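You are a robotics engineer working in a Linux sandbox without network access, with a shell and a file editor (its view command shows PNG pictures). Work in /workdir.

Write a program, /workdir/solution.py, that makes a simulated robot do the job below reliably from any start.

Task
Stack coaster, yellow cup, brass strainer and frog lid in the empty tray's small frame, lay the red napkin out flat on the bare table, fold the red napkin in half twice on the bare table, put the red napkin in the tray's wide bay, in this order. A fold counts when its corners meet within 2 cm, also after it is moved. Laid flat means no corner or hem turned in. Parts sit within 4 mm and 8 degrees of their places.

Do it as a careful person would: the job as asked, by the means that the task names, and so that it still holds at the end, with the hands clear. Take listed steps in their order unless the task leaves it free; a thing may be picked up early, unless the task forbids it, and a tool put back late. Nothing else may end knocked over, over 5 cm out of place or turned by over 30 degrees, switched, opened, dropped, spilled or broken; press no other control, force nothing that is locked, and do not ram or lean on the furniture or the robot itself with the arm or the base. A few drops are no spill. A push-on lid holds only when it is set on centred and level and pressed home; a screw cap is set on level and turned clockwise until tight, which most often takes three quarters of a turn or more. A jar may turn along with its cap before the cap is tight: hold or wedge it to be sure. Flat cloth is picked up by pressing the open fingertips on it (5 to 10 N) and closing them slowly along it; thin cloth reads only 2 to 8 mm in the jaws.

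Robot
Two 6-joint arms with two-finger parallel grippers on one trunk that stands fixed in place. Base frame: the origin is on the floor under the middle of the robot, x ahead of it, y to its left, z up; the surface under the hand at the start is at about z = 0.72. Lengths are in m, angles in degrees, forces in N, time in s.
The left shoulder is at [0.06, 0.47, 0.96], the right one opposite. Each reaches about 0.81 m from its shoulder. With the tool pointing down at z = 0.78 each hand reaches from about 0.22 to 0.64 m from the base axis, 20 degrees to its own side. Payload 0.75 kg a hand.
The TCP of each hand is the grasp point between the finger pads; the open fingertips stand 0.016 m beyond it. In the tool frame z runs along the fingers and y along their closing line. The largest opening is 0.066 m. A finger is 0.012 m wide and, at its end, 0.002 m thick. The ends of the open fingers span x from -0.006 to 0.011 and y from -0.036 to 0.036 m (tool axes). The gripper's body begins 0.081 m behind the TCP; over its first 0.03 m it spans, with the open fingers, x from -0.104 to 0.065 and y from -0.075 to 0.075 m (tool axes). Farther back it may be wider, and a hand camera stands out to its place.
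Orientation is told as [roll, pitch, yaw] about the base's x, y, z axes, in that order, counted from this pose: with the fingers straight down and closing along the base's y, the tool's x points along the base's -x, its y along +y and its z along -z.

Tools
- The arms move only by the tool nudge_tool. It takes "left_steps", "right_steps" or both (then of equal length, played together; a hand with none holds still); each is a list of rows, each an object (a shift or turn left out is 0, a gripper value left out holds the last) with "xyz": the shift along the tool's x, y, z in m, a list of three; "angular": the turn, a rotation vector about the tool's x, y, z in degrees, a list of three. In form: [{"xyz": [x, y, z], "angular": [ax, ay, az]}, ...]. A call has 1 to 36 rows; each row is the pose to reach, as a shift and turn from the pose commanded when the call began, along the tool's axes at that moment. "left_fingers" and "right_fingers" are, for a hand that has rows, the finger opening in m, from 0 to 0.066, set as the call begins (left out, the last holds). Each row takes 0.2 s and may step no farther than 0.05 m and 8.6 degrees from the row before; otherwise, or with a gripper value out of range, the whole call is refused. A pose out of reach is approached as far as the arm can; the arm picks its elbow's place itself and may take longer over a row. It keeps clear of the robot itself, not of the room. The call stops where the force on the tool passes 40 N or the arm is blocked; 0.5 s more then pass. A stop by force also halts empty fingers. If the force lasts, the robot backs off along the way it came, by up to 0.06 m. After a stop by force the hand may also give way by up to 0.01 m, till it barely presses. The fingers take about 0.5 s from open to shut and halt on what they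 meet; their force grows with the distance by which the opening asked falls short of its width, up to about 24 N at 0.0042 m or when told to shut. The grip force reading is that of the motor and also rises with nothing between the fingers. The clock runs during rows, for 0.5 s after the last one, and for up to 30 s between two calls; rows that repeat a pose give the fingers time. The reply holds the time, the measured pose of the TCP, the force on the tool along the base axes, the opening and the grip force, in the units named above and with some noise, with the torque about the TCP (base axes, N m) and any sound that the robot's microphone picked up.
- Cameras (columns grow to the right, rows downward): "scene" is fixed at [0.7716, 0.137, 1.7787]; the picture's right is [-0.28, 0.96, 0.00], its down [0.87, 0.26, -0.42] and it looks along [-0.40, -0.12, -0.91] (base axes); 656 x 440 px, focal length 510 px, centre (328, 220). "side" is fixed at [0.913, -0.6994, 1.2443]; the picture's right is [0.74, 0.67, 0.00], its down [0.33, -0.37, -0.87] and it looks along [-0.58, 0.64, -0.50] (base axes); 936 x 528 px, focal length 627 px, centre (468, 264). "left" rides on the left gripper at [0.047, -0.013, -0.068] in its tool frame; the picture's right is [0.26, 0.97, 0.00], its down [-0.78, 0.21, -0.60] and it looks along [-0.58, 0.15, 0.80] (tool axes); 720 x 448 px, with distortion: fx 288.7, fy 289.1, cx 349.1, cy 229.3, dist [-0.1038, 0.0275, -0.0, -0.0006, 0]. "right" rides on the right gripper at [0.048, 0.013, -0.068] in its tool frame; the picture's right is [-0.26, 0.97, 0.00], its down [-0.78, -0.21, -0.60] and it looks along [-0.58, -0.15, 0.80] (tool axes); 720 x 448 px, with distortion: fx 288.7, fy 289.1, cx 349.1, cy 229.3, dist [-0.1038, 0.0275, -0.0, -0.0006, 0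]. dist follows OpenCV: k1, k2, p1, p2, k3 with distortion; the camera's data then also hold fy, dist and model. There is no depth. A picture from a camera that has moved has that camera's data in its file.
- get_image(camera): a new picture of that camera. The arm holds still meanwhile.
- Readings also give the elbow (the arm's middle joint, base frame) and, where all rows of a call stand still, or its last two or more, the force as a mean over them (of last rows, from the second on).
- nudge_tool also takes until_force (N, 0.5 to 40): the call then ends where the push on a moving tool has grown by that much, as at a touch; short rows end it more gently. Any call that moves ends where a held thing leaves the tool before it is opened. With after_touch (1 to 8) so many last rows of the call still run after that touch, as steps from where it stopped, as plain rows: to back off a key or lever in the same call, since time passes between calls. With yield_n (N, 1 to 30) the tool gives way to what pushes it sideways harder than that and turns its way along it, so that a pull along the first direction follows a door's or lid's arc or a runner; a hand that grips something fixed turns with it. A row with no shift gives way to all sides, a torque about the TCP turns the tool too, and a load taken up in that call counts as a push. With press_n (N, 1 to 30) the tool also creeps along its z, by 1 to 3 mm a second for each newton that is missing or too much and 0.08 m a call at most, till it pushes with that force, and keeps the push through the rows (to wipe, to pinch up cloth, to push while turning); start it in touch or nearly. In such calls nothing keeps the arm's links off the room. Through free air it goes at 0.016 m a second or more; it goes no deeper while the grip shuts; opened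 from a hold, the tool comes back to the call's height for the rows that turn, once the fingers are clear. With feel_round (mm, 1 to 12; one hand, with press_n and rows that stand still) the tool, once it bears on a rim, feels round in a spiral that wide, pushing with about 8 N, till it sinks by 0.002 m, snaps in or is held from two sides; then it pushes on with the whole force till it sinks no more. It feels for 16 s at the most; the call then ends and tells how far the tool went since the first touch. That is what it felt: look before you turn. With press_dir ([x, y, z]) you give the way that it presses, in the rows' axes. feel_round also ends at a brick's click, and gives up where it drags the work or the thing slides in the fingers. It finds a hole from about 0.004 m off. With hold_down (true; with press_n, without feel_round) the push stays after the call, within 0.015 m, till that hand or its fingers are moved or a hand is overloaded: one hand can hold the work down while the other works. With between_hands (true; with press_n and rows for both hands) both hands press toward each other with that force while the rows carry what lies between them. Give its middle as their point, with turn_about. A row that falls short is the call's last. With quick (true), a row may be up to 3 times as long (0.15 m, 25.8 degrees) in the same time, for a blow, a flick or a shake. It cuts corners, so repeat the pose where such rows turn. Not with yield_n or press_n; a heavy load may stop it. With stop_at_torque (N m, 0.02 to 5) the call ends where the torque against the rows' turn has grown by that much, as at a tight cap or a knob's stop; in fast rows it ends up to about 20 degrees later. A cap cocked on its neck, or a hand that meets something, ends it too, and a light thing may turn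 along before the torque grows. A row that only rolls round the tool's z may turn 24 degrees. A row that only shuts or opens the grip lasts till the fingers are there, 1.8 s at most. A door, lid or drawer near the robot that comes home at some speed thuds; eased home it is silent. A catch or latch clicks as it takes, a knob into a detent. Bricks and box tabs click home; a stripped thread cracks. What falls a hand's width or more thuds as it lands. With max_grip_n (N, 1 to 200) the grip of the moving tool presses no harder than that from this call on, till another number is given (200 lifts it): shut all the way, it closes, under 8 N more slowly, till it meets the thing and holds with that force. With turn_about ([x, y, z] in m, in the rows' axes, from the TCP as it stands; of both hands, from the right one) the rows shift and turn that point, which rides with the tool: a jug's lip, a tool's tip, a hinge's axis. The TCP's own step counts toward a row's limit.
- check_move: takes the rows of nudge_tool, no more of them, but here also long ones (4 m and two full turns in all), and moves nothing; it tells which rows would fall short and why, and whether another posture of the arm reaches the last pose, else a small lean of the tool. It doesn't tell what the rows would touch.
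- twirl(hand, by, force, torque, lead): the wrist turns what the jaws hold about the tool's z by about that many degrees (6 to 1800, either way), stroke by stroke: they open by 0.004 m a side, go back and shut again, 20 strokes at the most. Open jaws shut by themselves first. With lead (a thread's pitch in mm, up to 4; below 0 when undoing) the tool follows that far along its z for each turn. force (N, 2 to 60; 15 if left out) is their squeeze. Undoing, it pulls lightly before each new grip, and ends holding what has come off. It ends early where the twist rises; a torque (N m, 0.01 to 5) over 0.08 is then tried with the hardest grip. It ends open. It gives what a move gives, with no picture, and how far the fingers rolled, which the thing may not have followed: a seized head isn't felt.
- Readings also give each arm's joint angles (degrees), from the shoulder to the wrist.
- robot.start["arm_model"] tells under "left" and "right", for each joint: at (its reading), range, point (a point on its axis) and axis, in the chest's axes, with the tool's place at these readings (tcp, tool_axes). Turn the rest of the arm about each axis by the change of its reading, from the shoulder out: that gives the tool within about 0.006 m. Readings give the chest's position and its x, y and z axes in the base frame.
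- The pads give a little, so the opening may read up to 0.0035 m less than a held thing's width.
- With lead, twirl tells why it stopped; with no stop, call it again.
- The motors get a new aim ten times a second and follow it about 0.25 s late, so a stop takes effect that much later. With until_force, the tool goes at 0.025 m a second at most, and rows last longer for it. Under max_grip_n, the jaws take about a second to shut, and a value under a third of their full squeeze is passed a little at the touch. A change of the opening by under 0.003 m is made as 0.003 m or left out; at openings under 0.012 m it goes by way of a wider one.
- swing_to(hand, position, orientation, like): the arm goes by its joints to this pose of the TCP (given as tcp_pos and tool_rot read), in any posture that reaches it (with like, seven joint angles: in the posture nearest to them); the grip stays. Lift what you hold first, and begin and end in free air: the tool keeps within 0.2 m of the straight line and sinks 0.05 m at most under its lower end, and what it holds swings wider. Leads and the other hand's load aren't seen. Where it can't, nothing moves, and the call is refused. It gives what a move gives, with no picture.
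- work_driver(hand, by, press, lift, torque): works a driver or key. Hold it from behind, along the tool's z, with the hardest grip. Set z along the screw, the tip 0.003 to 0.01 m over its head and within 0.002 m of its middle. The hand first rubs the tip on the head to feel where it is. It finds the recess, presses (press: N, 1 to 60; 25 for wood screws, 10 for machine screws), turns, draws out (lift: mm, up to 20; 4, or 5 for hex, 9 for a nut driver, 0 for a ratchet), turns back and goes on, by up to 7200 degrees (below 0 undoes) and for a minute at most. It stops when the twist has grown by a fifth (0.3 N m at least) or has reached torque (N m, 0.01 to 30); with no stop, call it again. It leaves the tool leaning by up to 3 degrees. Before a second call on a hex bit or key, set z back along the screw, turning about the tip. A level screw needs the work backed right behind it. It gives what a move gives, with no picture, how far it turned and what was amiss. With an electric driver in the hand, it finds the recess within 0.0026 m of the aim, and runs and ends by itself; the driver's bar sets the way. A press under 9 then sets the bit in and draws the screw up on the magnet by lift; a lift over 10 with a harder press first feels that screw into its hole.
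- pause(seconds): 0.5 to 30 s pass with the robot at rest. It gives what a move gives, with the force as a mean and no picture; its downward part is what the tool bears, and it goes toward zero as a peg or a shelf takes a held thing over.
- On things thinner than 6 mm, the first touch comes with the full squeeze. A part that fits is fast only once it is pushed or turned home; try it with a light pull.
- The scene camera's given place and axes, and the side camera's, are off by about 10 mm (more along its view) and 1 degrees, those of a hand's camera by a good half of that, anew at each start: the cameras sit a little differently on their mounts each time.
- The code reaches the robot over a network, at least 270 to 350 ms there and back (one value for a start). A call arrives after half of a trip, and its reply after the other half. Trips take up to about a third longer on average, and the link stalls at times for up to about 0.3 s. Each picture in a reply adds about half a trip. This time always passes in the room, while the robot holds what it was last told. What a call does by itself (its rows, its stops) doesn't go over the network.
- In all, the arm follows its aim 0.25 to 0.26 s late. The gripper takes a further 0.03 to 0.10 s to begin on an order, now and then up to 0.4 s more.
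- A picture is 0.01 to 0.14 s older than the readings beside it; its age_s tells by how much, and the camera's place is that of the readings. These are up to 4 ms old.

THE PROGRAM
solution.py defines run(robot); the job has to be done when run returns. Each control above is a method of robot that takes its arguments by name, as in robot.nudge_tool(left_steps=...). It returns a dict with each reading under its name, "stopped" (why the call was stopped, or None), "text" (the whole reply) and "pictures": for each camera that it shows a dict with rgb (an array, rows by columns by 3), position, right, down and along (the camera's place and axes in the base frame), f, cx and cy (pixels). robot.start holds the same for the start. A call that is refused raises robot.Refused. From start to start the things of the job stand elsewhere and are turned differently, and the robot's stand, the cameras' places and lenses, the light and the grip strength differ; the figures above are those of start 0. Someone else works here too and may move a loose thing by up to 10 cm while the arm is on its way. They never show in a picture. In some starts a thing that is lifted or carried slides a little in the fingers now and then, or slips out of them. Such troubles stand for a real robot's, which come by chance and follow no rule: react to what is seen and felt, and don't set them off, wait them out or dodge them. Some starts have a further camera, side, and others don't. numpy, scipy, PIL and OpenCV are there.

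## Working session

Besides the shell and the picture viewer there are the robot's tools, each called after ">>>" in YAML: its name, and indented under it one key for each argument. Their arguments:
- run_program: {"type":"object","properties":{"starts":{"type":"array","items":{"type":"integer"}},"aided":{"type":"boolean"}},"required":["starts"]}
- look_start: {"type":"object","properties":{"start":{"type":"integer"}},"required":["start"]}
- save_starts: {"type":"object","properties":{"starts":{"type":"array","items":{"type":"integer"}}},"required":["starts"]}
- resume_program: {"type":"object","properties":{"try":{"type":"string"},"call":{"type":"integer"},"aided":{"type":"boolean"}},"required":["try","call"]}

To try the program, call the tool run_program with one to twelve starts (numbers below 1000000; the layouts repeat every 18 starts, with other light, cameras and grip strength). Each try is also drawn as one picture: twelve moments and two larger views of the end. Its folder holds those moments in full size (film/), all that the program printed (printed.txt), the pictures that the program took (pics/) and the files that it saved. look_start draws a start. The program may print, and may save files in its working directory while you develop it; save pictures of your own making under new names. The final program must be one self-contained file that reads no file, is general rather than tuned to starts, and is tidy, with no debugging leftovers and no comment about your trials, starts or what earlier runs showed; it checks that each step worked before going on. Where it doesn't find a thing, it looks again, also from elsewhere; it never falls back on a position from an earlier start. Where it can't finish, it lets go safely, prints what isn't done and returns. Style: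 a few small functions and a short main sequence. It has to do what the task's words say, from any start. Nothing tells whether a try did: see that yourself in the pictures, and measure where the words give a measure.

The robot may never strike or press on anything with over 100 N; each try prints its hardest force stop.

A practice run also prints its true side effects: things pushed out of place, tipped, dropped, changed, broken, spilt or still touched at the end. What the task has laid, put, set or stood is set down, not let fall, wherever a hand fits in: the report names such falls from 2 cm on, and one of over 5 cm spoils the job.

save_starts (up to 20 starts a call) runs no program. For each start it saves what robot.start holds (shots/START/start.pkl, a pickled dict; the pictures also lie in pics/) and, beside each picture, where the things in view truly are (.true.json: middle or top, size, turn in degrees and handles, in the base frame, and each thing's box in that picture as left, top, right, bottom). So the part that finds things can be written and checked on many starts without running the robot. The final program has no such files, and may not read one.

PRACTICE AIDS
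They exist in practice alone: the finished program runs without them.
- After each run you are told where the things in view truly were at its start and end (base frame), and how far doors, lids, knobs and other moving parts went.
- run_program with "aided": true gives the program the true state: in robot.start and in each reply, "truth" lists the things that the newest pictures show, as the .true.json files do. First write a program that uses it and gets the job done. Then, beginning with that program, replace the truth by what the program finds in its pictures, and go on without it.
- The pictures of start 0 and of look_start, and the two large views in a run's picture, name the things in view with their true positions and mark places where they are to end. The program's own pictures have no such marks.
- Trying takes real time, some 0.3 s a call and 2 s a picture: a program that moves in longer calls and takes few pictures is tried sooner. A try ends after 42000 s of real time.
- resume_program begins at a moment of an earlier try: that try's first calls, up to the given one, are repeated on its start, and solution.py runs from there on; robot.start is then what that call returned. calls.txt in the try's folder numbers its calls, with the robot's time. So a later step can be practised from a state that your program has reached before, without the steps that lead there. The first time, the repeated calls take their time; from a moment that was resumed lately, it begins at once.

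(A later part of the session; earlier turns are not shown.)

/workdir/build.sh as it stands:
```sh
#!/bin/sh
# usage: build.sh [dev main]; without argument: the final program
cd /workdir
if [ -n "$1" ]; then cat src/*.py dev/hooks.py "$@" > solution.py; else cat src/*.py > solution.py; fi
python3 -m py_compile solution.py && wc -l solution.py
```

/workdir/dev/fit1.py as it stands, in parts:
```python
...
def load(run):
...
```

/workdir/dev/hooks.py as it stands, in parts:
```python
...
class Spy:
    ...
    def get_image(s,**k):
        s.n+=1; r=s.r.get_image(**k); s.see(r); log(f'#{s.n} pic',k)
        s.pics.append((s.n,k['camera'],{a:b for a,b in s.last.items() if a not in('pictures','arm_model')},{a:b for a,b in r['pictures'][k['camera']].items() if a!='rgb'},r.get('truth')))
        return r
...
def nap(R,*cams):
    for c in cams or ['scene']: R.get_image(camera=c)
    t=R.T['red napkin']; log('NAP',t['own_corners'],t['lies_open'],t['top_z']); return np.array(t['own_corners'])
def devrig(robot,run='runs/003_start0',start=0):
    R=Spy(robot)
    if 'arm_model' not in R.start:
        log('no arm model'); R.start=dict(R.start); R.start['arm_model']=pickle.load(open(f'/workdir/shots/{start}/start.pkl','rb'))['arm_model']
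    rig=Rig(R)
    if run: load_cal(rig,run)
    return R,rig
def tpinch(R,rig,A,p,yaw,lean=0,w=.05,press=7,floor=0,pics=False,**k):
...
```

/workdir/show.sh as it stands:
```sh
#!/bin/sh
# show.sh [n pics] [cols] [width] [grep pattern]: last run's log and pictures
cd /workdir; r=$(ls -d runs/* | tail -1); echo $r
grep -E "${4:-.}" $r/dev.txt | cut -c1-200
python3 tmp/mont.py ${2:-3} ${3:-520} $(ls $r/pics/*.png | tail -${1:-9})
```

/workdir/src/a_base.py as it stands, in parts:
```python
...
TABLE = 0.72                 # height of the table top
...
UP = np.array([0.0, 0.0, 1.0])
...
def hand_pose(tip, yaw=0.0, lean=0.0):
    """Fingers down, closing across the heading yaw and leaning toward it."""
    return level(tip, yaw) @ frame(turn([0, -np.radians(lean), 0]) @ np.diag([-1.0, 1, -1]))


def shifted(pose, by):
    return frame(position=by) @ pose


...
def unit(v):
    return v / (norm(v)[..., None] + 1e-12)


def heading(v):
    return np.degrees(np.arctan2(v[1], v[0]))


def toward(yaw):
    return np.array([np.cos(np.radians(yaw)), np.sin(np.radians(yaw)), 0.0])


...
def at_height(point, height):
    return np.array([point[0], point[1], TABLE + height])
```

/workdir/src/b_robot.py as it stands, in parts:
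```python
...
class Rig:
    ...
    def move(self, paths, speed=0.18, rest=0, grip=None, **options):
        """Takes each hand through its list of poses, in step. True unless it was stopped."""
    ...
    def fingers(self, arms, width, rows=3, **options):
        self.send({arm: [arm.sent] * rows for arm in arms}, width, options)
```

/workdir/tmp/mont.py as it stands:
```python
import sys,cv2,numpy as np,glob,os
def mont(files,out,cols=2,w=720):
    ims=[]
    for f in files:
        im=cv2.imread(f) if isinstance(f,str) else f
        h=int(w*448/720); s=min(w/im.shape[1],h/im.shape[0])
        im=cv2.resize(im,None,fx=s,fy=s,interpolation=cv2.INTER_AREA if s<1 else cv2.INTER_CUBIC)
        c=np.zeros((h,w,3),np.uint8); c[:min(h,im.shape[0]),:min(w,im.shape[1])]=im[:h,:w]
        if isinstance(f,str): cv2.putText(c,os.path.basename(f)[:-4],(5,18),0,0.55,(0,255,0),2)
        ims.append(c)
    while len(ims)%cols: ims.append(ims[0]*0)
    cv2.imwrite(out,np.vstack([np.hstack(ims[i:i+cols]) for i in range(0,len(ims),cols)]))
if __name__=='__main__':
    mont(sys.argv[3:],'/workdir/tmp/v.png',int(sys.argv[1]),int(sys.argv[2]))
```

```bash
cd /workdir && python3 -c "
import json
for t in json.load(open('shots/0/pics/000_scene.true.json'))['things']: print(t)
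" | cut -c1-700; python3 tmp/mont.py 2 760 runs/007_start0/pics/*.png
```

```text
{'name': 'wooden coaster', 'centre': [0.597, 0.286, 0.728], 'size': [0.054, 0.08, 0.017], 'yaw': 164.0, 'tilt': 0, 'foot_top_z': [0.72, 0.737], 'box': [413, 350, 460, 395]}
{'name': 'yellow guest cup', 'centre': [0.587, 0.156, 0.745], 'size': [0.055, 0.055, 0.05], 'yaw': 103.0, 'tilt': 0, 'foot_top_z': [0.72, 0.77], 'box': [362, 332, 390, 362]}
{'name': 'brass strainer', 'centre': [0.428, 0.124, 0.736], 'size': [0.052, 0.052, 0.032], 'yaw': 94.0, 'tilt': 0, 'foot_top_z': [0.72, 0.752], 'box': [367, 259, 392, 284]}
{'name': 'frog lid', 'centre': [0.366, 0.035, 0.737], 'size': [0.052, 0.052, 0.035], 'yaw': -45.0, 'tilt': 0, 'foot_top_z': [0.72, 0.755], 'box': [335, 228, 359, 249]}
{'name': 'red napkin', 'centre': [0.399, -0.296, 0.738], 'corners': [[0.481, -0.365, 0.725], [0.466, -0.215, 0.73], [0.32, -0.225, 0.735], [0.323, -0.365, 0.748]], 'top_z': 0.766, 'own_corners': [[0.318, -0.228, 0.749], [0.323, -0.365, 0.748], [0.481, -0.365, 0.725], [0.466, -0.215, 0.73]], 'lies_open': 0.31, 'box': [167, 176, 246, 249]}
{'name': 'bare table', 'top': [0.493, 0.04, 0.72], 'size': [0.58, 0.476], 'yaw': -90.0}
{'name': "tray's wide bay", 'top': [0.385, 0.364, 0.726], 'size': [0.178, 0.176], 'yaw': -90.0}
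{'name': 'guest tray', 'centre': [0.385, 0.32, 0.728], 'size': [0.28, 0.19, 0.016], 'yaw': -90.0, 'tilt': 0, 'foot_top_z': [0.72, 0.736], 'box': [399, 225, 542, 336]}
{'name': 'bamboo dish', 'centre': [0.401, -0.297, 0.731], 'size': [0.17, 0.17, 0.022], 'yaw': -86.0, 'tilt': 0, 'foot_top_z': [0.72, 0.742], 'box': [159, 177, 247, 253]}
{'name': 'spare wooden slat', 'centre': [0.692, 0.385, 0.886], 'size': [0.011, 0.07, 0.27], 'yaw': -90.0, 'tilt': 15, 'foot_top_z': [0.746, 1.025], 'box': [480, 406, 534, 440]}
{'name': 'white-rimmed tasting cup', 'centre': [0.795, 0.153, 0.754], 'size': [0.081, 0.069, 0.052], 'yaw': -160.0, 'tilt': 0, 'foot_top_z': [0.728, 0.78], 'box': [340, 431, 354, 440]}
```

View /workdir/tmp/v.png

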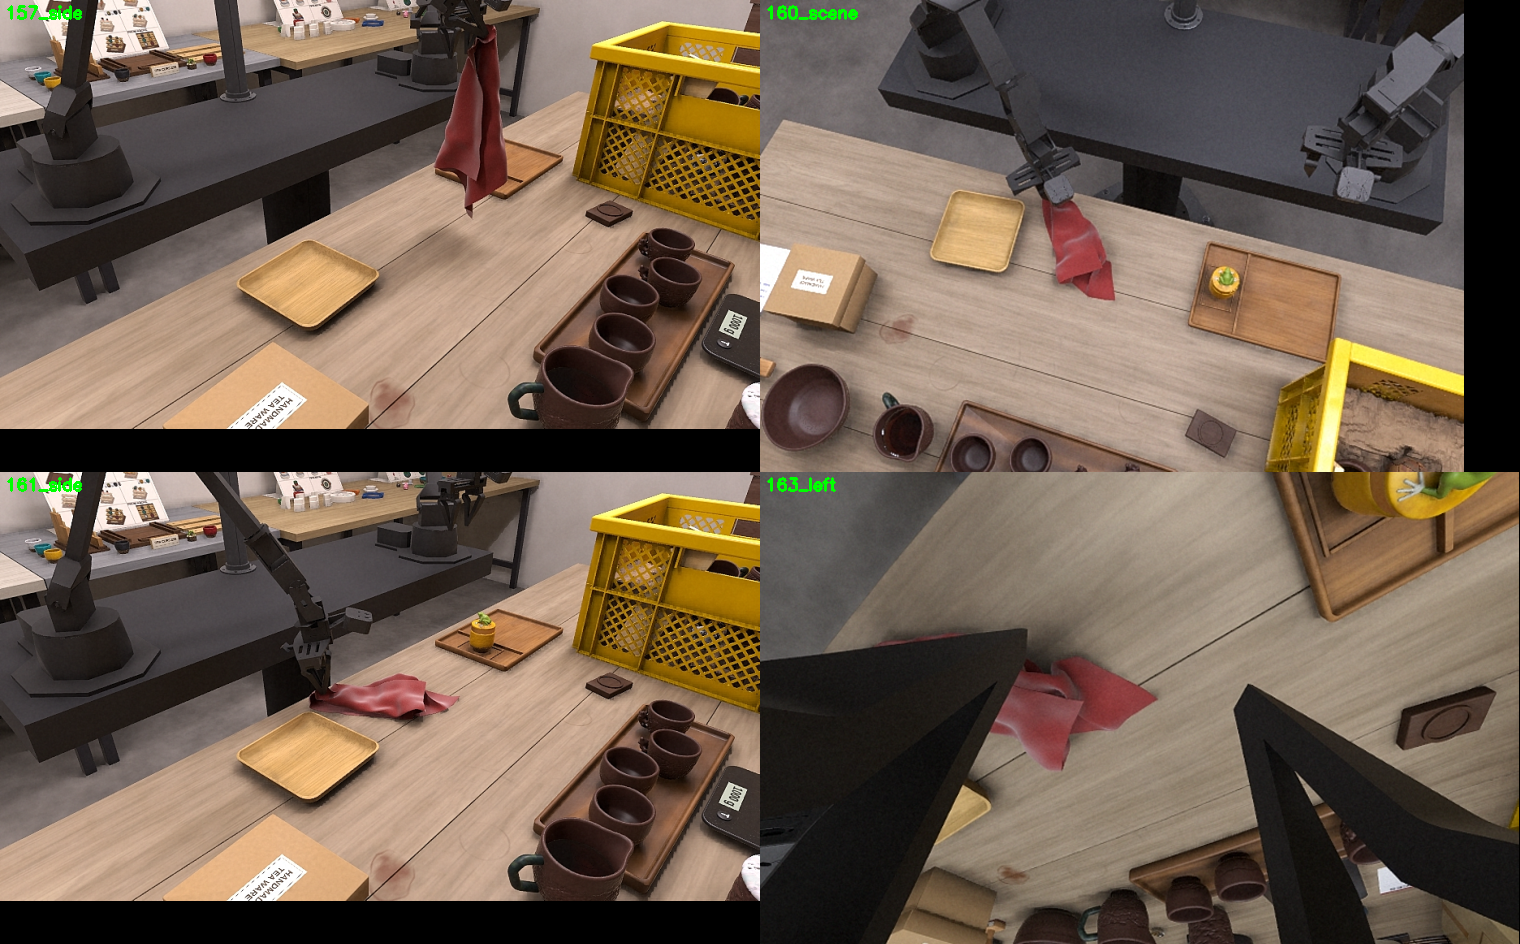

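```bash
cd /workdir && cat > tmp/lay.py <<'E'
import json,glob,numpy as np,pickle
for s in range(18):
    T={}
    for f in glob.glob(f'shots/{s}/pics/*.true.json'):
        for t in json.load(open(f))['things']: T[t['name']]=t
    st=pickle.load(open(f'shots/{s}/start.pkl','rb'))
    tr=np.array(T['guest tray']['centre'][:2]); d=np.array(T['bamboo dish']['centre'][:2])
    oc=np.array(T['red napkin']['own_corners']); 
    a=np.radians(T['bamboo dish']['yaw']+90); R=np.array([[np.cos(a),-np.sin(a)],[np.sin(a),np.cos(a)]])
    loc=((oc[:,:2]-d)@R*1000).round().astype(int)
    print(s,'tray',tr,'dish',d,'rel',(d-tr).round(3),T['bamboo dish']['yaw'],loc.tolist(),((oc[:,2]-.72)*1000).round().astype(int),list(st['pictures']), np.round(st['chest position'],3))
E
python3 tmp/lay.py
```

```text
0 tray [0.385 0.32 ] dish [ 0.401 -0.297] rel [ 0.016 -0.617] -86.0 [[-78, 75], [-83, -62], [75, -73], [71, 77]] [29 28  5 10] ['scene', 'right', 'left', 'side'] [0.   0.   0.96]
1 tray [0.385 0.32 ] dish [ 0.41  -0.265] rel [ 0.025 -0.585] -77.0 [[-78, 75], [-83, -63], [74, -75], [71, 76]] [29 28  5 10] ['scene', 'right', 'left', 'side'] [-0.    0.    0.96]
2 tray [0.485 0.37 ] dish [ 0.53  -0.273] rel [ 0.045 -0.643] -83.0 [[-78, 75], [-83, -62], [75, -74], [71, 77]] [29 28  5 10] ['scene', 'right', 'left', 'side'] [-0.    0.    0.96]
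3 tray [0.435 0.37 ] dish [ 0.471 -0.211] rel [ 0.036 -0.581] -82.0 [[-77, 75], [-84, -62], [74, -75], [71, 76]] [29 28  5 10] ['scene', 'right', 'left', 'side'] [-0.   -0.    0.96]
4 tray [0.385 0.32 ] dish [ 0.427 -0.33 ] rel [ 0.042 -0.65 ] -101.0 [[-79, 74], [-83, -63], [75, -74], [71, 77]] [29 28  5 10] ['scene', 'right', 'left', 'side'] [0.   0.   0.96]
5 tray [0.385 0.42 ] dish [ 0.419 -0.262] rel [ 0.034 -0.682] -97.0 [[-79, 75], [-84, -63], [74, -75], [70, 76]] [29 28  5 10] ['scene', 'right', 'left', 'side'] [ 0.   -0.    0.96]
6 tray [0.335 0.32 ] dish [ 0.421 -0.285] rel [ 0.086 -0.605] -80.0 [[-78, 76], [-83, -63], [74, -74], [70, 77]] [29 28  5 10] ['scene', 'right', 'left', 'side'] [ 0.   -0.    0.96]Traceback (most recent call last):
  File "/workdir/tmp/lay.py", line 7, in <module>
    tr=np.array(T['guest tray']['centre'][:2]); d=np.array(T['bamboo dish']['centre'][:2])
                ~^^^^^^^^^^^^^^
KeyError: 'guest tray'
```

```bash
cd /workdir && cat > tmp/lay.py <<'E'
import json,glob,numpy as np,pickle
for s in range(18):
    T={}
    for f in glob.glob(f'shots/{s}/pics/*.true.json'):
        for t in json.load(open(f))['things']: T[t['name']]=t
    st=pickle.load(open(f'shots/{s}/start.pkl','rb'))
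    tr=np.array(T['guest tray']['centre'][:2]) if 'guest tray' in T else np.array(T['bare table']['top'][:2])+[-.108,.28]
    d=np.array(T['bamboo dish']['centre'][:2])
    oc=np.array(T['red napkin']['own_corners']); 
    a=np.radians(T['bamboo dish']['yaw']+90); R=np.array([[np.cos(a),-np.sin(a)],[np.sin(a),np.cos(a)]])
    loc=((oc[:,:2]-d)@R*1000).round().astype(int)
    gapw=tr[1]-.14-(d[1]+.086*(abs(np.cos(a))+abs(np.sin(a))))
    print(s,'tray',tr,'dish',d,'rel',(d-tr).round(3),T['bamboo dish']['yaw'],loc.tolist(),'gap %.3f'%gapw,'dR %.2f'%np.hypot(d[0]-.06,d[1]+.47),len(st['pictures']), st['pictures']['scene']['position'])
E
python3 tmp/lay.py; python3 tmp/mont.py 4 400 $(for s in 2 5 7 9 10 11 12 13 14 15 16 17; do echo shots/$s/pics/000_scene.png; done)
```

```text
0 tray [0.385 0.32 ] dish [ 0.401 -0.297] rel [ 0.016 -0.617] -86.0 [[-78, 75], [-83, -62], [75, -73], [71, 77]] gap 0.385 dR 0.38 4 [0.7716 0.137  1.7787]
1 tray [0.385 0.32 ] dish [ 0.41  -0.265] rel [ 0.025 -0.585] -77.0 [[-78, 75], [-83, -63], [74, -75], [71, 76]] gap 0.342 dR 0.41 4 [0.6186 0.021  1.8307]
2 tray [0.485 0.37 ] dish [ 0.53  -0.273] rel [ 0.045 -0.643] -83.0 [[-78, 75], [-83, -62], [75, -74], [71, 77]] gap 0.407 dR 0.51 4 [0.5064 0.3018 1.8268]
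3 tray [0.435 0.37 ] dish [ 0.471 -0.211] rel [ 0.036 -0.581] -82.0 [[-77, 75], [-84, -62], [74, -75], [71, 76]] gap 0.344 dR 0.49 4 [0.5909 0.1019 1.8466]
4 tray [0.385 0.32 ] dish [ 0.427 -0.33 ] rel [ 0.042 -0.65 ] -101.0 [[-79, 74], [-83, -63], [75, -74], [71, 77]] gap 0.409 dR 0.39 4 [ 0.6167 -0.033   1.8215]
5 tray [0.385 0.42 ] dish [ 0.419 -0.262] rel [ 0.034 -0.682] -97.0 [[-79, 75], [-84, -63], [74, -75], [70, 76]] gap 0.446 dR 0.41 4 [0.8378 0.1539 2.1508]
6 tray [0.335 0.32 ] dish [ 0.421 -0.285] rel [ 0.086 -0.605] -80.0 [[-78, 76], [-83, -63], [74, -74], [70, 77]] gap 0.365 dR 0.41 4 [ 0.6861 -0.0755  2.1533]
7 tray [0.385 0.32 ] dish [ 0.5   -0.269] rel [ 0.115 -0.589] -127.0 [[-79, 75], [-83, -63], [75, -73], [70, 78]] gap 0.329 dR 0.48 4 [0.792  0.3446 1.8796]
8 tray [0.385 0.32 ] dish [ 0.464 -0.354] rel [ 0.079 -0.674] -92.0 [[-79, 74], [-84, -63], [75, -73], [70, 77]] gap 0.445 dR 0.42 4 [ 0.1378 -0.2885  2.0934]
9 tray [0.385 0.22 ] dish [ 0.458 -0.387] rel [ 0.073 -0.607] -98.0 [[-78, 76], [-84, -61], [74, -74], [71, 76]] gap 0.370 dR 0.41 4 [0.6076 0.0439 1.7842]
10 tray [0.385 0.22 ] dish [ 0.441 -0.404] rel [ 0.056 -0.624] -108.0 [[-78, 76], [-84, -62], [74, -74], [71, 77]] gap 0.376 dR 0.39 4 [ 0.4494 -0.2535  1.7831]
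11 tray [0.385 0.42 ] dish [ 0.475 -0.173] rel [ 0.09  -0.593] -110.0 [[-78, 75], [-82, -63], [75, -74], [71, 77]] gap 0.343 dR 0.51 4 [ 0.5793 -0.1073  1.8256]
12 tray [0.485 0.42 ] dish [ 0.609 -0.19 ] rel [ 0.124 -0.61 ] -68.0 [[-79, 75], [-83, -64], [75, -74], [71, 76]] gap 0.358 dR 0.62 4 [0.7095 0.1049 1.8168]
13 tray [0.385 0.42 ] dish [ 0.496 -0.188] rel [ 0.111 -0.608] -87.0 [[-78, 75], [-83, -63], [74, -75], [71, 75]] gap 0.378 dR 0.52 4 [0.7897 0.2897 2.153 ]
14 tray [0.385 0.42 ] dish [ 0.387 -0.203] rel [ 0.002 -0.623] -94.0 [[-77, 76], [-84, -62], [74, -75], [72, 75]] gap 0.391 dR 0.42 4 [0.7839 0.4008 2.1344]
15 tray [0.435 0.37 ] dish [ 0.486 -0.223] rel [ 0.051 -0.593] -99.0 [[-79, 75], [-83, -64], [76, -74], [71, 76]] gap 0.355 dR 0.49 4 [ 0.6176 -0.1333  1.8159]
16 tray [0.335 0.27 ] dish [ 0.447 -0.345] rel [ 0.112 -0.615] -90.0 [[-78, 75], [-83, -63], [75, -74], [71, 77]] gap 0.389 dR 0.41 4 [ 0.5559 -0.1841  1.7914]
17 tray [0.335 0.37 ] dish [ 0.325 -0.312] rel [-0.01  -0.682] -102.0 [[-78, 74], [-83, -64], [75, -74], [71, 76]] gap 0.440 dR 0.31 4 [ 0.3643 -0.1144  1.8344]
```

View /workdir/tmp/v.png

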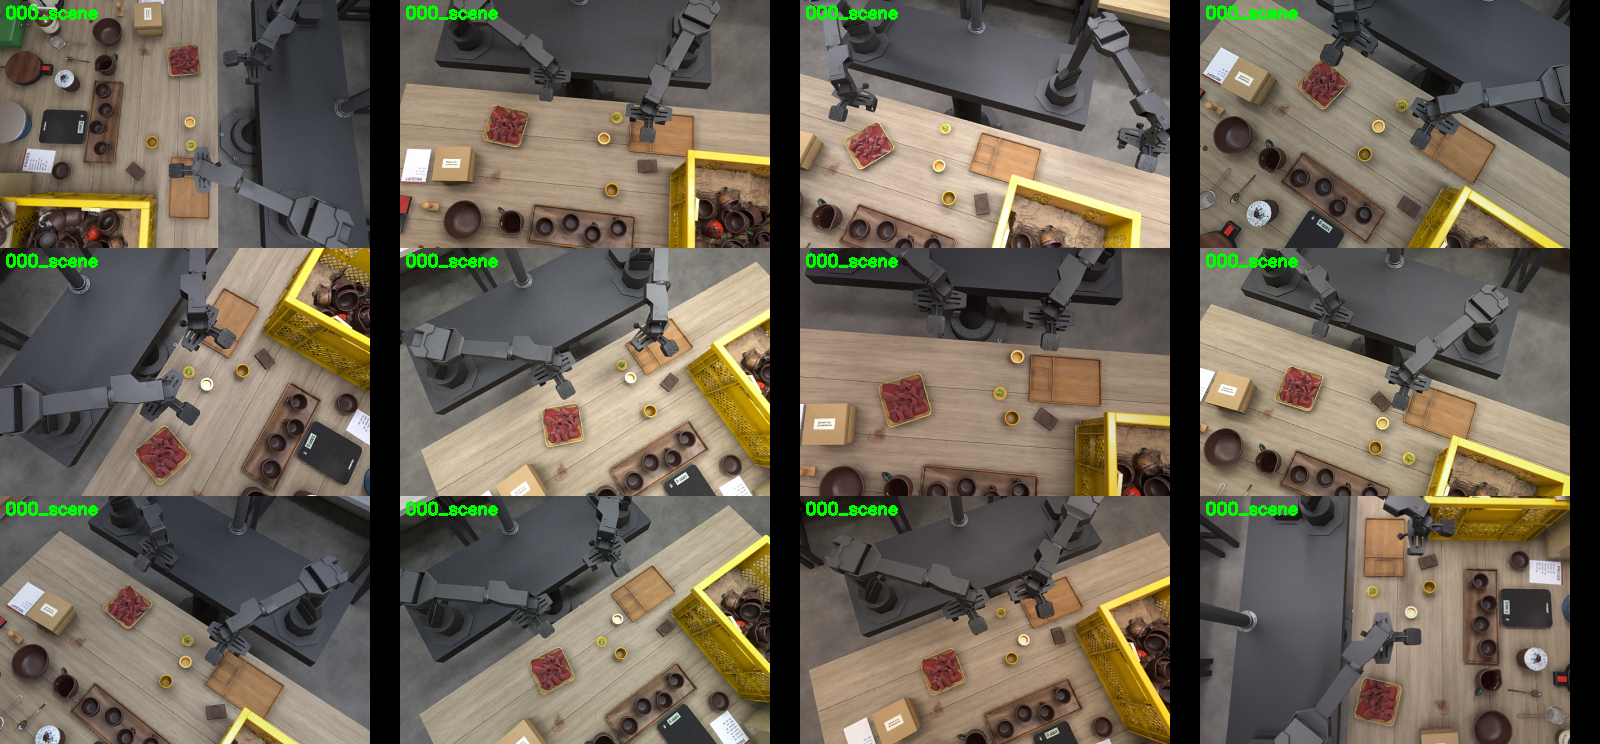

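```bash
cd /workdir && cat > dev/x2.py <<'E'
def run(robot):
    R,rig=devrig(robot); L,A=rig.arms
    c=nap(R); mid=np.array([.401,-.297,c[0,2]])
    d=unit(mid-c[0]); p=c[0]+d*.04
    g=tpinch(R,rig,A,p,heading(d),0,.04,7,.005,pics=True)
    rig.move({A:[shifted(g,UP*.05)]},speed=.08); nap(R,'side')
    q=np.array([.33,-.07,0])
    rig.move({A:[hand_pose(at_height(q,.05),heading(d)-20,0)]},speed=.08); nap(R,'side')
    rig.move({A:[hand_pose(at_height(q,.005),heading(d)-20,0)]},speed=.05); rig.fingers([A],.05); R.get_image(camera='right')
    rig.move({A:[hand_pose(at_height(q,.1),heading(d)-20,0),hand_pose([.33,-.22,.90],0,0)]},speed=.15); nap(R,'side','right','scene')
E
./build.sh dev/x2.py
```

```text
282 solution.py
```

>>> resume_program:
  try: "runs/004_start0"
  call: 113
  aided: true

```text
start 0: the program ran to its end; ended at 191 s after 19 calls; force stops 1, the hardest at 40 N; side effects: cup lotus was pushed out of place; dish frog was pushed out of place; cup carved was pushed out of place; picture: runs/008_start0/film.png
truly, at the start (base frame, m): wooden coaster middle [0.597, 0.286, 0.728], turned 164.0 degrees; yellow guest cup middle [0.587, 0.156, 0.745], turned 103.0 degrees; brass strainer middle [0.428, 0.124, 0.736], turned 94.0 degrees; frog lid middle [0.366, 0.035, 0.737], turned -45.0 degrees; red napkin middle [0.399, -0.296, 0.738], its own corners [[0.318, -0.228, 0.749], [0.323, -0.365, 0.748], [0.481, -0.365, 0.725], [0.466, -0.215, 0.73]], 31% lying open; bare table top [0.493, 0.04, 0.72], turned -90.0 degrees; tray's wide bay top [0.385, 0.364, 0.726], turned -90.0 degrees; guest tray middle [0.385, 0.32, 0.728], turned -90.0 degrees; bamboo dish middle [0.401, -0.297, 0.731], turned -86.0 degrees; spare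 wooden slat middle [0.692, 0.385, 0.886], turned -90.0 degrees; white-rimmed tasting cup middle [0.795, 0.153, 0.754], turned -160.0 degrees
truly, at the end (base frame, m): wooden coaster middle [0.665, 0.268, 0.728], turned 167.0 degrees; yellow guest cup middle [0.387, 0.229, 0.751], turned 134.0 degrees; brass strainer middle [0.387, 0.229, 0.77], turned 136.0 degrees; frog lid middle [0.387, 0.228, 0.797], turned 10.0 degrees; red napkin middle [0.366, -0.193, 0.738], its own corners [[0.313, -0.018, 0.733], [0.31, -0.288, 0.755], [0.442, -0.321, 0.725], [0.466, -0.201, 0.734]], 41% lying open; bare table top [0.493, 0.04, 0.72], turned -90.0 degrees; tray's wide bay top [0.385, 0.364, 0.726], turned -90.0 degrees; bamboo dish middle [0.402, -0.296, 0.731], turned -86.0 degrees; guest tray middle [0.385, 0.32, 0.728], turned -90.0 degrees; box lid middle [0.62, -0.53, 0.806], turned -85.0 degrees; gift box middle [0.62, -0.53, 0.768], turned -85.0 degrees
```

```bash
cd /workdir; ./show.sh 9 3 520
```

```text
runs/008_start0
#1 pic {'camera': 'scene'}
NAP [[0.318, -0.228, 0.749], [0.323, -0.365, 0.748], [0.481, -0.365, 0.725], [0.466, -0.215, 0.73]] 0.31 0.766
#2 t=162.9 10 {'right_fingers': 0.04} r:[0.3493, -0.247, 0.7829][2.5, 1.3, -44.5] F[2.9, 1.1, 3.2] w0.04  
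#3 t=164.2 2 {} r:[0.3482, -0.2504, 0.777][1.8, 1.1, -44.4] F[0.7, 0.5, 2.9] w0.04  
#4 t=165.9 4 {} r:[0.3495, -0.2492, 0.7454][2.4, 1.0, -44.8] F[0.4, -0.6, 6.0] w0.0397  
down [2.4683 2.8919 7.7883]
#5 t=167.9 6 {'press_n': 7, 'press_dir': [-0.0005137998721759205, -0.012371696033154588, 0.9999233356347645]} r:[0.35, -0.2489, 0.7421][2.6, 1.0, -44.7] F[-1.4, -2.8, 11.2] w0.0394  
pressed [2.9639 3.377  4.4791]
#6 pic {'camera': 'right'}
#7 t=175.3 6 {'press_n': 7, 'press_dir': [-0.0005137998721759205, -0.012371696033154588, 0.9999233356347645], 'right_fingers': 0.0} r:[0.3508, -0.2477, 0.742][2.8, 0.9, -44.8] F[-1.3, -1.9, 10.9] w0.0
shut [3.7962 4.5674 4.3668]
#8 pic {'camera': 'right'}
#9 t=177.3 3 {} r:[0.3427, -0.2528, 0.7779][0.6, 1.6, -44.7] F[4.9, 4.2, -5.3] w0.0019  
#10 pic {'camera': 'side'}
NAP [[0.342, -0.23, 0.78], [0.323, -0.364, 0.748], [0.482, -0.366, 0.727], [0.468, -0.216, 0.728]] 0.3 0.787
#11 t=181.0 12 {} r:[0.3229, -0.072, 0.7754][-0.5, 2.2, -64.0] F[-5.7, -8.3, 1.7] w0.0019  
#12 pic {'camera': 'side'}
NAP [[0.335, -0.044, 0.773], [0.312, -0.29, 0.758], [0.443, -0.322, 0.725], [0.462, -0.2, 0.735]] 0.35 0.773
#13 t=183.4 5 {} r:[0.3247, -0.07, 0.7381][0.0, 2.3, -64.1] F[-4.6, -6.2, 14.4] w0.0019  
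#14 t=185.7 3 {'right_fingers': 0.05} r:[0.3236, -0.0679, 0.7384][0.1, 2.5, -64.0] F[-5.2, -7.4, 12.8] w0.0494  
#15 pic {'camera': 'right'}
#16 t=189.7 13 {} r:[0.3283, -0.2155, 0.9032][1.5, 1.5, -4.3] F[5.5, 5.6, -2.6] w0.0502  
#17 pic {'camera': 'side'}
#18 pic {'camera': 'right'}
#19 pic {'camera': 'scene'}
NAP [[0.313, -0.018, 0.733], [0.31, -0.288, 0.755], [0.442, -0.321, 0.725], [0.466, -0.201, 0.734]] 0.41 0.765
```

View /workdir/tmp/v.png

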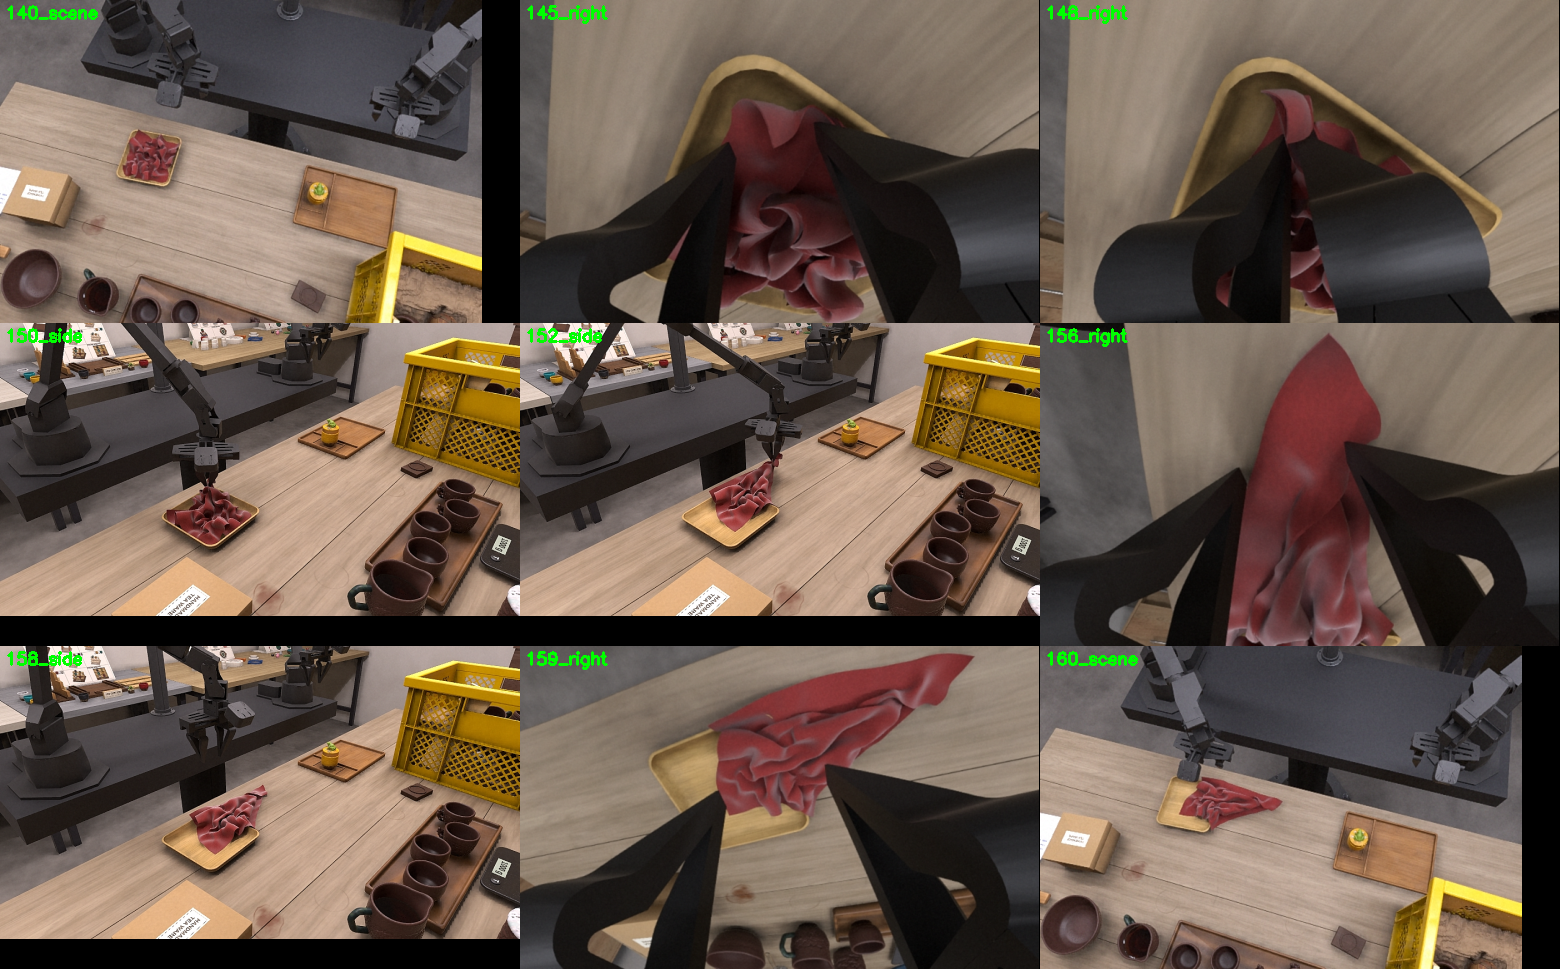

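```bash
cd /workdir && tail -8 runs/008_start0/calls.txt | cut -c1-150; sed -i 's/log(f"#{s.n} t={r\[.t.\]}"/log(f"#{s.n} t={r['"'t'"']} rt={time.time()-T0:.0f}"/; s/^LOGF=/T0=time.time(); LOGF=/' dev/hooks.py && grep -n "T0" dev/hooks.py | cut -c1-120
cat > dev/x2.py <<'E'
def run(robot):
    R,rig=devrig(robot); L,A=rig.arms
    c=nap(R); d=toward(-75); p=c[0]+d*.022
    g=tpinch(R,rig,L,p,heading(d),0,.03,7,0,pics=True)
    rig.move({L:[shifted(g,UP*.04)]},speed=.08); nap(R,'side')
    q=np.array([.31,.10,0])
    rig.move({L:[hand_pose(at_height(q,.04),-70,0)]},speed=.08); c=nap(R,'side','scene')
    d=toward(45); p=c[1]+d*.022
    h=tpinch(R,rig,A,p,heading(d),0,.03,7,0,pics=True)
    rig.move({A:[shifted(h,UP*.04)]},speed=.08); nap(R,'side')
E
./build.sh dev/x2.py
```

```text
125 181.4 s get_image
126 183.4 s nudge_tool
127 185.7 s nudge_tool
128 186.1 s get_image
129 189.7 s nudge_tool
130 190.0 s get_image
131 190.5 s get_image
132 191.1 s get_image
4:T0=time.time(); LOGF=open('dev.txt','w')
15:        log(f"#{s.n} t={r['t']} rt={time.time()-T0:.0f}",len(k[hs[0]+'_steps']),{a:b for a,b in k.items() if 'steps' 
282 solution.py
```

>>> resume_program:
  try: "runs/008_start0"
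  call: 129
  aided: true

```text
start 0: the program ran to its end; ended at 220 s after 21 calls; force stops 0; side effects: cup lotus was pushed out of place; dish frog was pushed out of place; cup carved was pushed out of place; guest napkin is still touched; picture: runs/009_start0/film.png
truly, at the start (base frame, m): wooden coaster middle [0.597, 0.286, 0.728], turned 164.0 degrees; yellow guest cup middle [0.587, 0.156, 0.745], turned 103.0 degrees; brass strainer middle [0.428, 0.124, 0.736], turned 94.0 degrees; frog lid middle [0.366, 0.035, 0.737], turned -45.0 degrees; red napkin middle [0.399, -0.296, 0.738], its own corners [[0.318, -0.228, 0.749], [0.323, -0.365, 0.748], [0.481, -0.365, 0.725], [0.466, -0.215, 0.73]], 31% lying open; bare table top [0.493, 0.04, 0.72], turned -90.0 degrees; tray's wide bay top [0.385, 0.364, 0.726], turned -90.0 degrees; guest tray middle [0.385, 0.32, 0.728], turned -90.0 degrees; bamboo dish middle [0.401, -0.297, 0.731], turned -86.0 degrees; spare wooden slat middle [0.692, 0.385, 0.886], turned -90.0 degrees; white-rimmed tasting cup middle [0.795, 0.153, 0.754], turned -160.0 degrees
truly, at the end (base frame, m): wooden coaster middle [0.665, 0.268, 0.728], turned 167.0 degrees; yellow guest cup middle [0.387, 0.229, 0.751], turned 134.0 degrees; brass strainer middle [0.387, 0.229, 0.77], turned 136.0 degrees; frog lid middle [0.387, 0.228, 0.797], turned 10.0 degrees; red napkin middle [0.339, -0.071, 0.73], its own corners [[0.302, 0.123, 0.759], [0.229, -0.124, 0.684], [0.365, -0.246, 0.735], [0.468, -0.078, 0.721]], 59% lying open; bare table top [0.493, 0.04, 0.72], turned -90.0 degrees; tray's wide bay top [0.385, 0.364, 0.726], turned -90.0 degrees; guest tray middle [0.385, 0.32, 0.728],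 turned -90.0 degrees; bamboo dish middle [0.402, -0.296, 0.731], turned -86.0 degrees
```

```bash
cd /workdir; ./show.sh 9 3 520
```

```text
runs/009_start0
#1 pic {'camera': 'scene'}
NAP [[0.313, -0.018, 0.733], [0.31, -0.288, 0.755], [0.442, -0.321, 0.725], [0.466, -0.201, 0.734]] 0.41 0.765
#2 t=193.8 rt=100 14 {'left_fingers': 0.03} l:[0.3206, -0.0372, 0.7819][-2.3, -0.6, -73.5] F[-1.2, 2.5, 2.3] w0.0302  
#3 t=195.5 rt=101 4 {} l:[0.32, -0.0364, 0.7438][-2.3, -0.2, -73.4] F[-6.3, 12.4, 4.0] w0.0302  
down [-1.0268  2.3391  2.6795]
#4 t=197.6 rt=106 6 {'press_n': 7, 'press_dir': [-0.012036854878040024, -0.001125738598393148, 0.9999269207483381]} l:[0.3221, -0.0408, 0.7416][-2.1, -1.2, -73.4] F[-5.8, 11.0, 10.4] w0.0302  
pressed [ 1.0558 -2.3564  0.4331]
#5 pic {'camera': 'left'}
#6 t=201.1 rt=119 6 {'press_n': 7, 'press_dir': [-0.012036854878040024, -0.001125738598393148, 0.9999269207483381], 'left_fingers': 0.0} l:[0.3206, -0.0434, 0.7414][-1.9, -1.4, -73.6] F[-4.8, 7.5, 10.
shut [-0.3396 -5.0297  0.2874]
#7 pic {'camera': 'left'}
#8 t=203.1 rt=128 3 {} l:[0.3191, -0.0317, 0.7569][-2.8, 0.9, -73.1] F[8.3, -15.8, -5.3] w0.0019  
#9 pic {'camera': 'side'}
NAP [[0.313, -0.014, 0.749], [0.308, -0.286, 0.754], [0.442, -0.322, 0.725], [0.467, -0.201, 0.734]] 0.4 0.765
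#10 t=206.2 rt=139 9 {} l:[0.3088, 0.1065, 0.7642][-2.5, 0.8, -67.5] F[5.1, -7.6, -5.6] w0.0019  
#11 pic {'camera': 'side'}
#12 pic {'camera': 'scene'}
NAP [[0.302, 0.123, 0.757], [0.228, -0.136, 0.716], [0.366, -0.246, 0.734], [0.468, -0.079, 0.721]] 0.57 0.757
#13 t=210.0 rt=150 9 {'right_fingers': 0.03} r:[0.2377, -0.1152, 0.7799][1.8, -1.8, 40.3] F[-0.7, 0.1, 2.7] w0.03  
#14 t=211.3 rt=154 2 {} r:[0.2372, -0.119, 0.7699][1.5, -0.6, 40.5] F[-3.9, -5.8, 2.4] w0.03  
#15 t=212.8 rt=157 3 {} r:[0.2389, -0.1165, 0.742][1.6, -1.5, 40.4] F[-0.6, -2.0, 3.2] w0.03  
down [-0.3227  0.7316  9.8499]
#16 t=214.8 rt=163 6 {'press_n': 7, 'press_dir': [0.009999428578495676, 0.004330456574918622, 0.9999406275244328]} r:[0.2395, -0.1158, 0.7369][1.7, -1.8, 39.9] F[-1.4, -3.1, 10.5] w0.0302  
pressed [0.3024 1.572  4.7501]
#17 pic {'camera': 'right'}
#18 t=217.6 rt=171 6 {'press_n': 7, 'press_dir': [0.009999428578495676, 0.004330456574918622, 0.9999406275244328], 'right_fingers': 0.0} r:[0.2355, -0.1157, 0.721][1.7, -1.6, 39.9] F[-4.2, -7.0, 10.6]
shut [ -3.9279   1.9163 -11.1343]
#19 pic {'camera': 'right'}
#20 t=219.8 rt=179 4 {} r:[0.237, -0.1224, 0.7574][1.2, 0.5, 40.5] F[-0.9, -1.6, -5.6] w0.0  
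#21 pic {'camera': 'side'}
NAP [[0.302, 0.123, 0.759], [0.229, -0.124, 0.684], [0.365, -0.246, 0.735], [0.468, -0.078, 0.721]] 0.59 0.759
```

View /workdir/tmp/v.png

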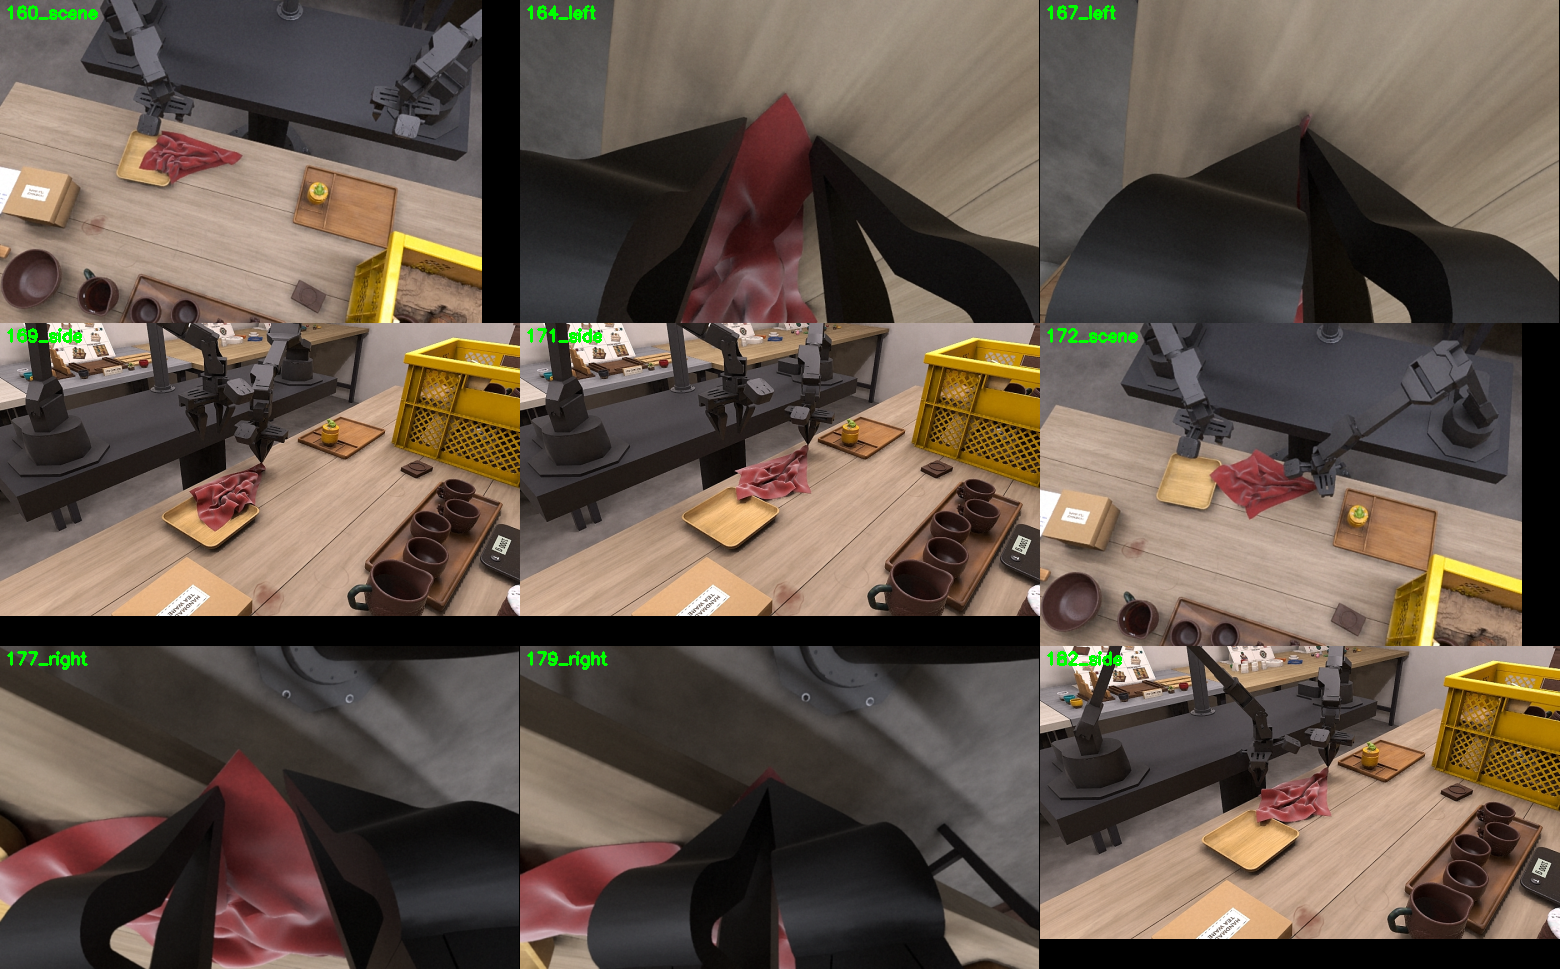

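```bash
cd /workdir
cat > dev/x2.py <<'E'
def run(robot):
    R,rig=devrig(robot); L,A=rig.arms
    rig.move({L:[hand_pose([.43,.10,.75],-85,20)]},speed=.08); c=nap(R,'side','scene')
    d=unit(unit(c[0]-c[1])+unit(c[2]-c[1])); p=c[1]+d*.022
    h=tpinch(R,rig,A,p,heading(d),0,.03,7,0,pics=True)
    rig.move({A:[shifted(h,UP*.04)]},speed=.08); nap(R,'side')
    def both(x,z,half,lean,yc=0.0,yaw=45): return {L:hand_pose([x,yc+half,TABLE+z],-yaw,lean),A:hand_pose([x,yc-half,TABLE+z],yaw,lean)}
    def go(*ps,**k): rig.move({a:[p[a] for p in ps] for a in (L,A)},**k)
    go(both(.38,.15,.115,15),both(.50,.31,.122,45),speed=.12); nap(R,'side')
    go(both(.60,.29,.122,55),speed=.12); nap(R,'side')
    go(both(.56,.22,.122,45),both(.33,.03,.122,0),both(.29,.02,.122,0),speed=.1); nap(R,'side','scene')
E
./build.sh dev/x2.py
```

```text
283 solution.py
```

>>> resume_program:
  try: "runs/009_start0"
  call: 139
  aided: true

```text
start 0: the program ran to its end; ended at 242 s after 19 calls; force stops 0; side effects: cup lotus was pushed out of place; dish frog was pushed out of place; cup carved was pushed out of place; guest napkin is still touched; picture: runs/010_start0/film.png
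truly, at the start (base frame, m): wooden coaster middle [0.597, 0.286, 0.728], turned 164.0 degrees; yellow guest cup middle [0.587, 0.156, 0.745], turned 103.0 degrees; brass strainer middle [0.428, 0.124, 0.736], turned 94.0 degrees; frog lid middle [0.366, 0.035, 0.737], turned -45.0 degrees; red napkin middle [0.399, -0.296, 0.738], its own corners [[0.318, -0.228, 0.749], [0.323, -0.365, 0.748], [0.481, -0.365, 0.725], [0.466, -0.215, 0.73]], 31% lying open; bare table top [0.493, 0.04, 0.72], turned -90.0 degrees; tray's wide bay top [0.385, 0.364, 0.726], turned -90.0 degrees; guest tray middle [0.385, 0.32, 0.728], turned -90.0 degrees; bamboo dish middle [0.401, -0.297, 0.731], turned -86.0 degrees; spare wooden slat middle [0.692, 0.385, 0.886], turned -90.0 degrees; white-rimmed tasting cup middle [0.795, 0.153, 0.754], turned -160.0 degrees
truly, at the end (base frame, m): wooden coaster middle [0.665, 0.268, 0.728], turned 167.0 degrees; yellow guest cup middle [0.387, 0.229, 0.751], turned 134.0 degrees; brass strainer middle [0.387, 0.229, 0.77], turned 136.0 degrees; frog lid middle [0.387, 0.228, 0.797], turned 10.0 degrees; red napkin middle [0.466, 0.09, 0.737], its own corners [[0.281, 0.134, 0.756], [0.496, 0.162, 0.721], [0.563, 0.032, 0.721], [0.537, 0.17, 0.721]], 33% lying open; bare table top [0.493, 0.04, 0.72], turned -90.0 degrees; tray's wide bay top [0.385, 0.364, 0.726], turned -90.0 degrees; bamboo dish middle [0.402, -0.296, 0.731], turned -86.0 degrees; guest tray middle [0.385, 0.32, 0.728], turned -90.0 degrees
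```

```bash
cd /workdir; ./show.sh 9 3 520
```

```text
runs/010_start0
#1 t=208.7 rt=45 8 {} l:[0.433, 0.1089, 0.7815][-1.0, -22.3, -81.7] F[-5.9, 4.4, 2.7] w0.0019  
#2 pic {'camera': 'side'}
#3 pic {'camera': 'scene'}
NAP [[0.427, 0.122, 0.767], [0.232, -0.04, 0.72], [0.342, -0.231, 0.748], [0.471, -0.08, 0.721]] 0.51 0.776
#4 t=212.2 rt=54 8 {'right_fingers': 0.03} r:[0.2459, -0.0403, 0.7766][2.0, 0.9, -14.7] F[-2.9, -7.0, 3.3] w0.03  
#5 t=213.5 rt=57 2 {} r:[0.2489, -0.0385, 0.7704][2.0, 1.2, -14.9] F[-4.4, -8.9, 2.4] w0.03  
#6 t=215.2 rt=59 4 {} r:[0.2508, -0.0374, 0.7415][2.5, 0.9, -15.0] F[-0.3, -0.5, 3.4] w0.03  
down [ 2.8294  3.2584 10.2432]
#7 t=217.2 rt=64 6 {'press_n': 7, 'press_dir': [0.009172628835828393, -0.012061893322079837, 0.9998851802130715]} r:[0.2508, -0.0374, 0.7367][2.4, 0.7, -15.1] F[-1.4, -4.5, 10.6] w0.0305  
pressed [2.8284 3.2704 5.443 ]
#8 pic {'camera': 'right'}
#9 t=224.6 rt=80 6 {'press_n': 7, 'press_dir': [0.009172628835828393, -0.012061893322079837, 0.9998851802130715], 'right_fingers': 0.0} r:[0.2516, -0.0357, 0.7372][3.1, 0.6, -15.2] F[0.2, 0.7, 10.7] w
shut [3.6697 5.2576 5.9211]
#10 pic {'camera': 'right'}
#11 t=227.2 rt=87 3 {} r:[0.2448, -0.046, 0.7545][-0.1, 1.5, -14.8] F[1.7, 5.0, -5.5] w0.0  
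#12 pic {'camera': 'side'}
NAP [[0.429, 0.121, 0.766], [0.23, -0.027, 0.72], [0.342, -0.231, 0.748], [0.471, -0.08, 0.721]] 0.53 0.775
#13 t=232.1 rt=97 18 {} l:[0.4928, 0.1388, 1.0402][-4.0, -44.6, -40.7] F[1.1, -2.0, -3.5] w0.0019 r:[0.491, -0.1291, 1.0167][5.2, -43.6, 38.5] F[1.9, -0.1, -4.1] w0.0  
#14 pic {'camera': 'side'}
NAP [[0.483, 0.139, 1.023], [0.532, 0.165, 0.812], [0.488, 0.02, 0.721], [0.522, 0.195, 0.824]] 0.16 1.044
#15 t=234.5 rt=102 5 {} l:[0.5903, 0.1434, 1.0338][-5.3, -56.1, -39.0] F[-8.2, 4.0, -0.5] w0.0019 r:[0.5898, -0.1365, 1.0091][6.7, -54.6, 36.2] F[-8.4, -3.1, 1.0] w0.0  
#16 pic {'camera': 'side'}
NAP [[0.581, 0.139, 1.014], [0.637, 0.162, 0.811], [0.564, 0.03, 0.721], [0.634, 0.192, 0.822]] 0.15 1.042
#17 t=240.5 rt=115 23 {} l:[0.2945, 0.1227, 0.7633][-1.9, -0.4, -42.2] F[4.1, -6.6, -3.5] w0.0019 r:[0.2826, -0.1224, 0.7396][1.2, 0.4, 40.6] F[4.5, 8.3, -5.3] w0.0  
#18 pic {'camera': 'side'}
#19 pic {'camera': 'scene'}
NAP [[0.281, 0.134, 0.756], [0.496, 0.162, 0.721], [0.563, 0.032, 0.721], [0.537, 0.17, 0.721]] 0.33 0.774
```

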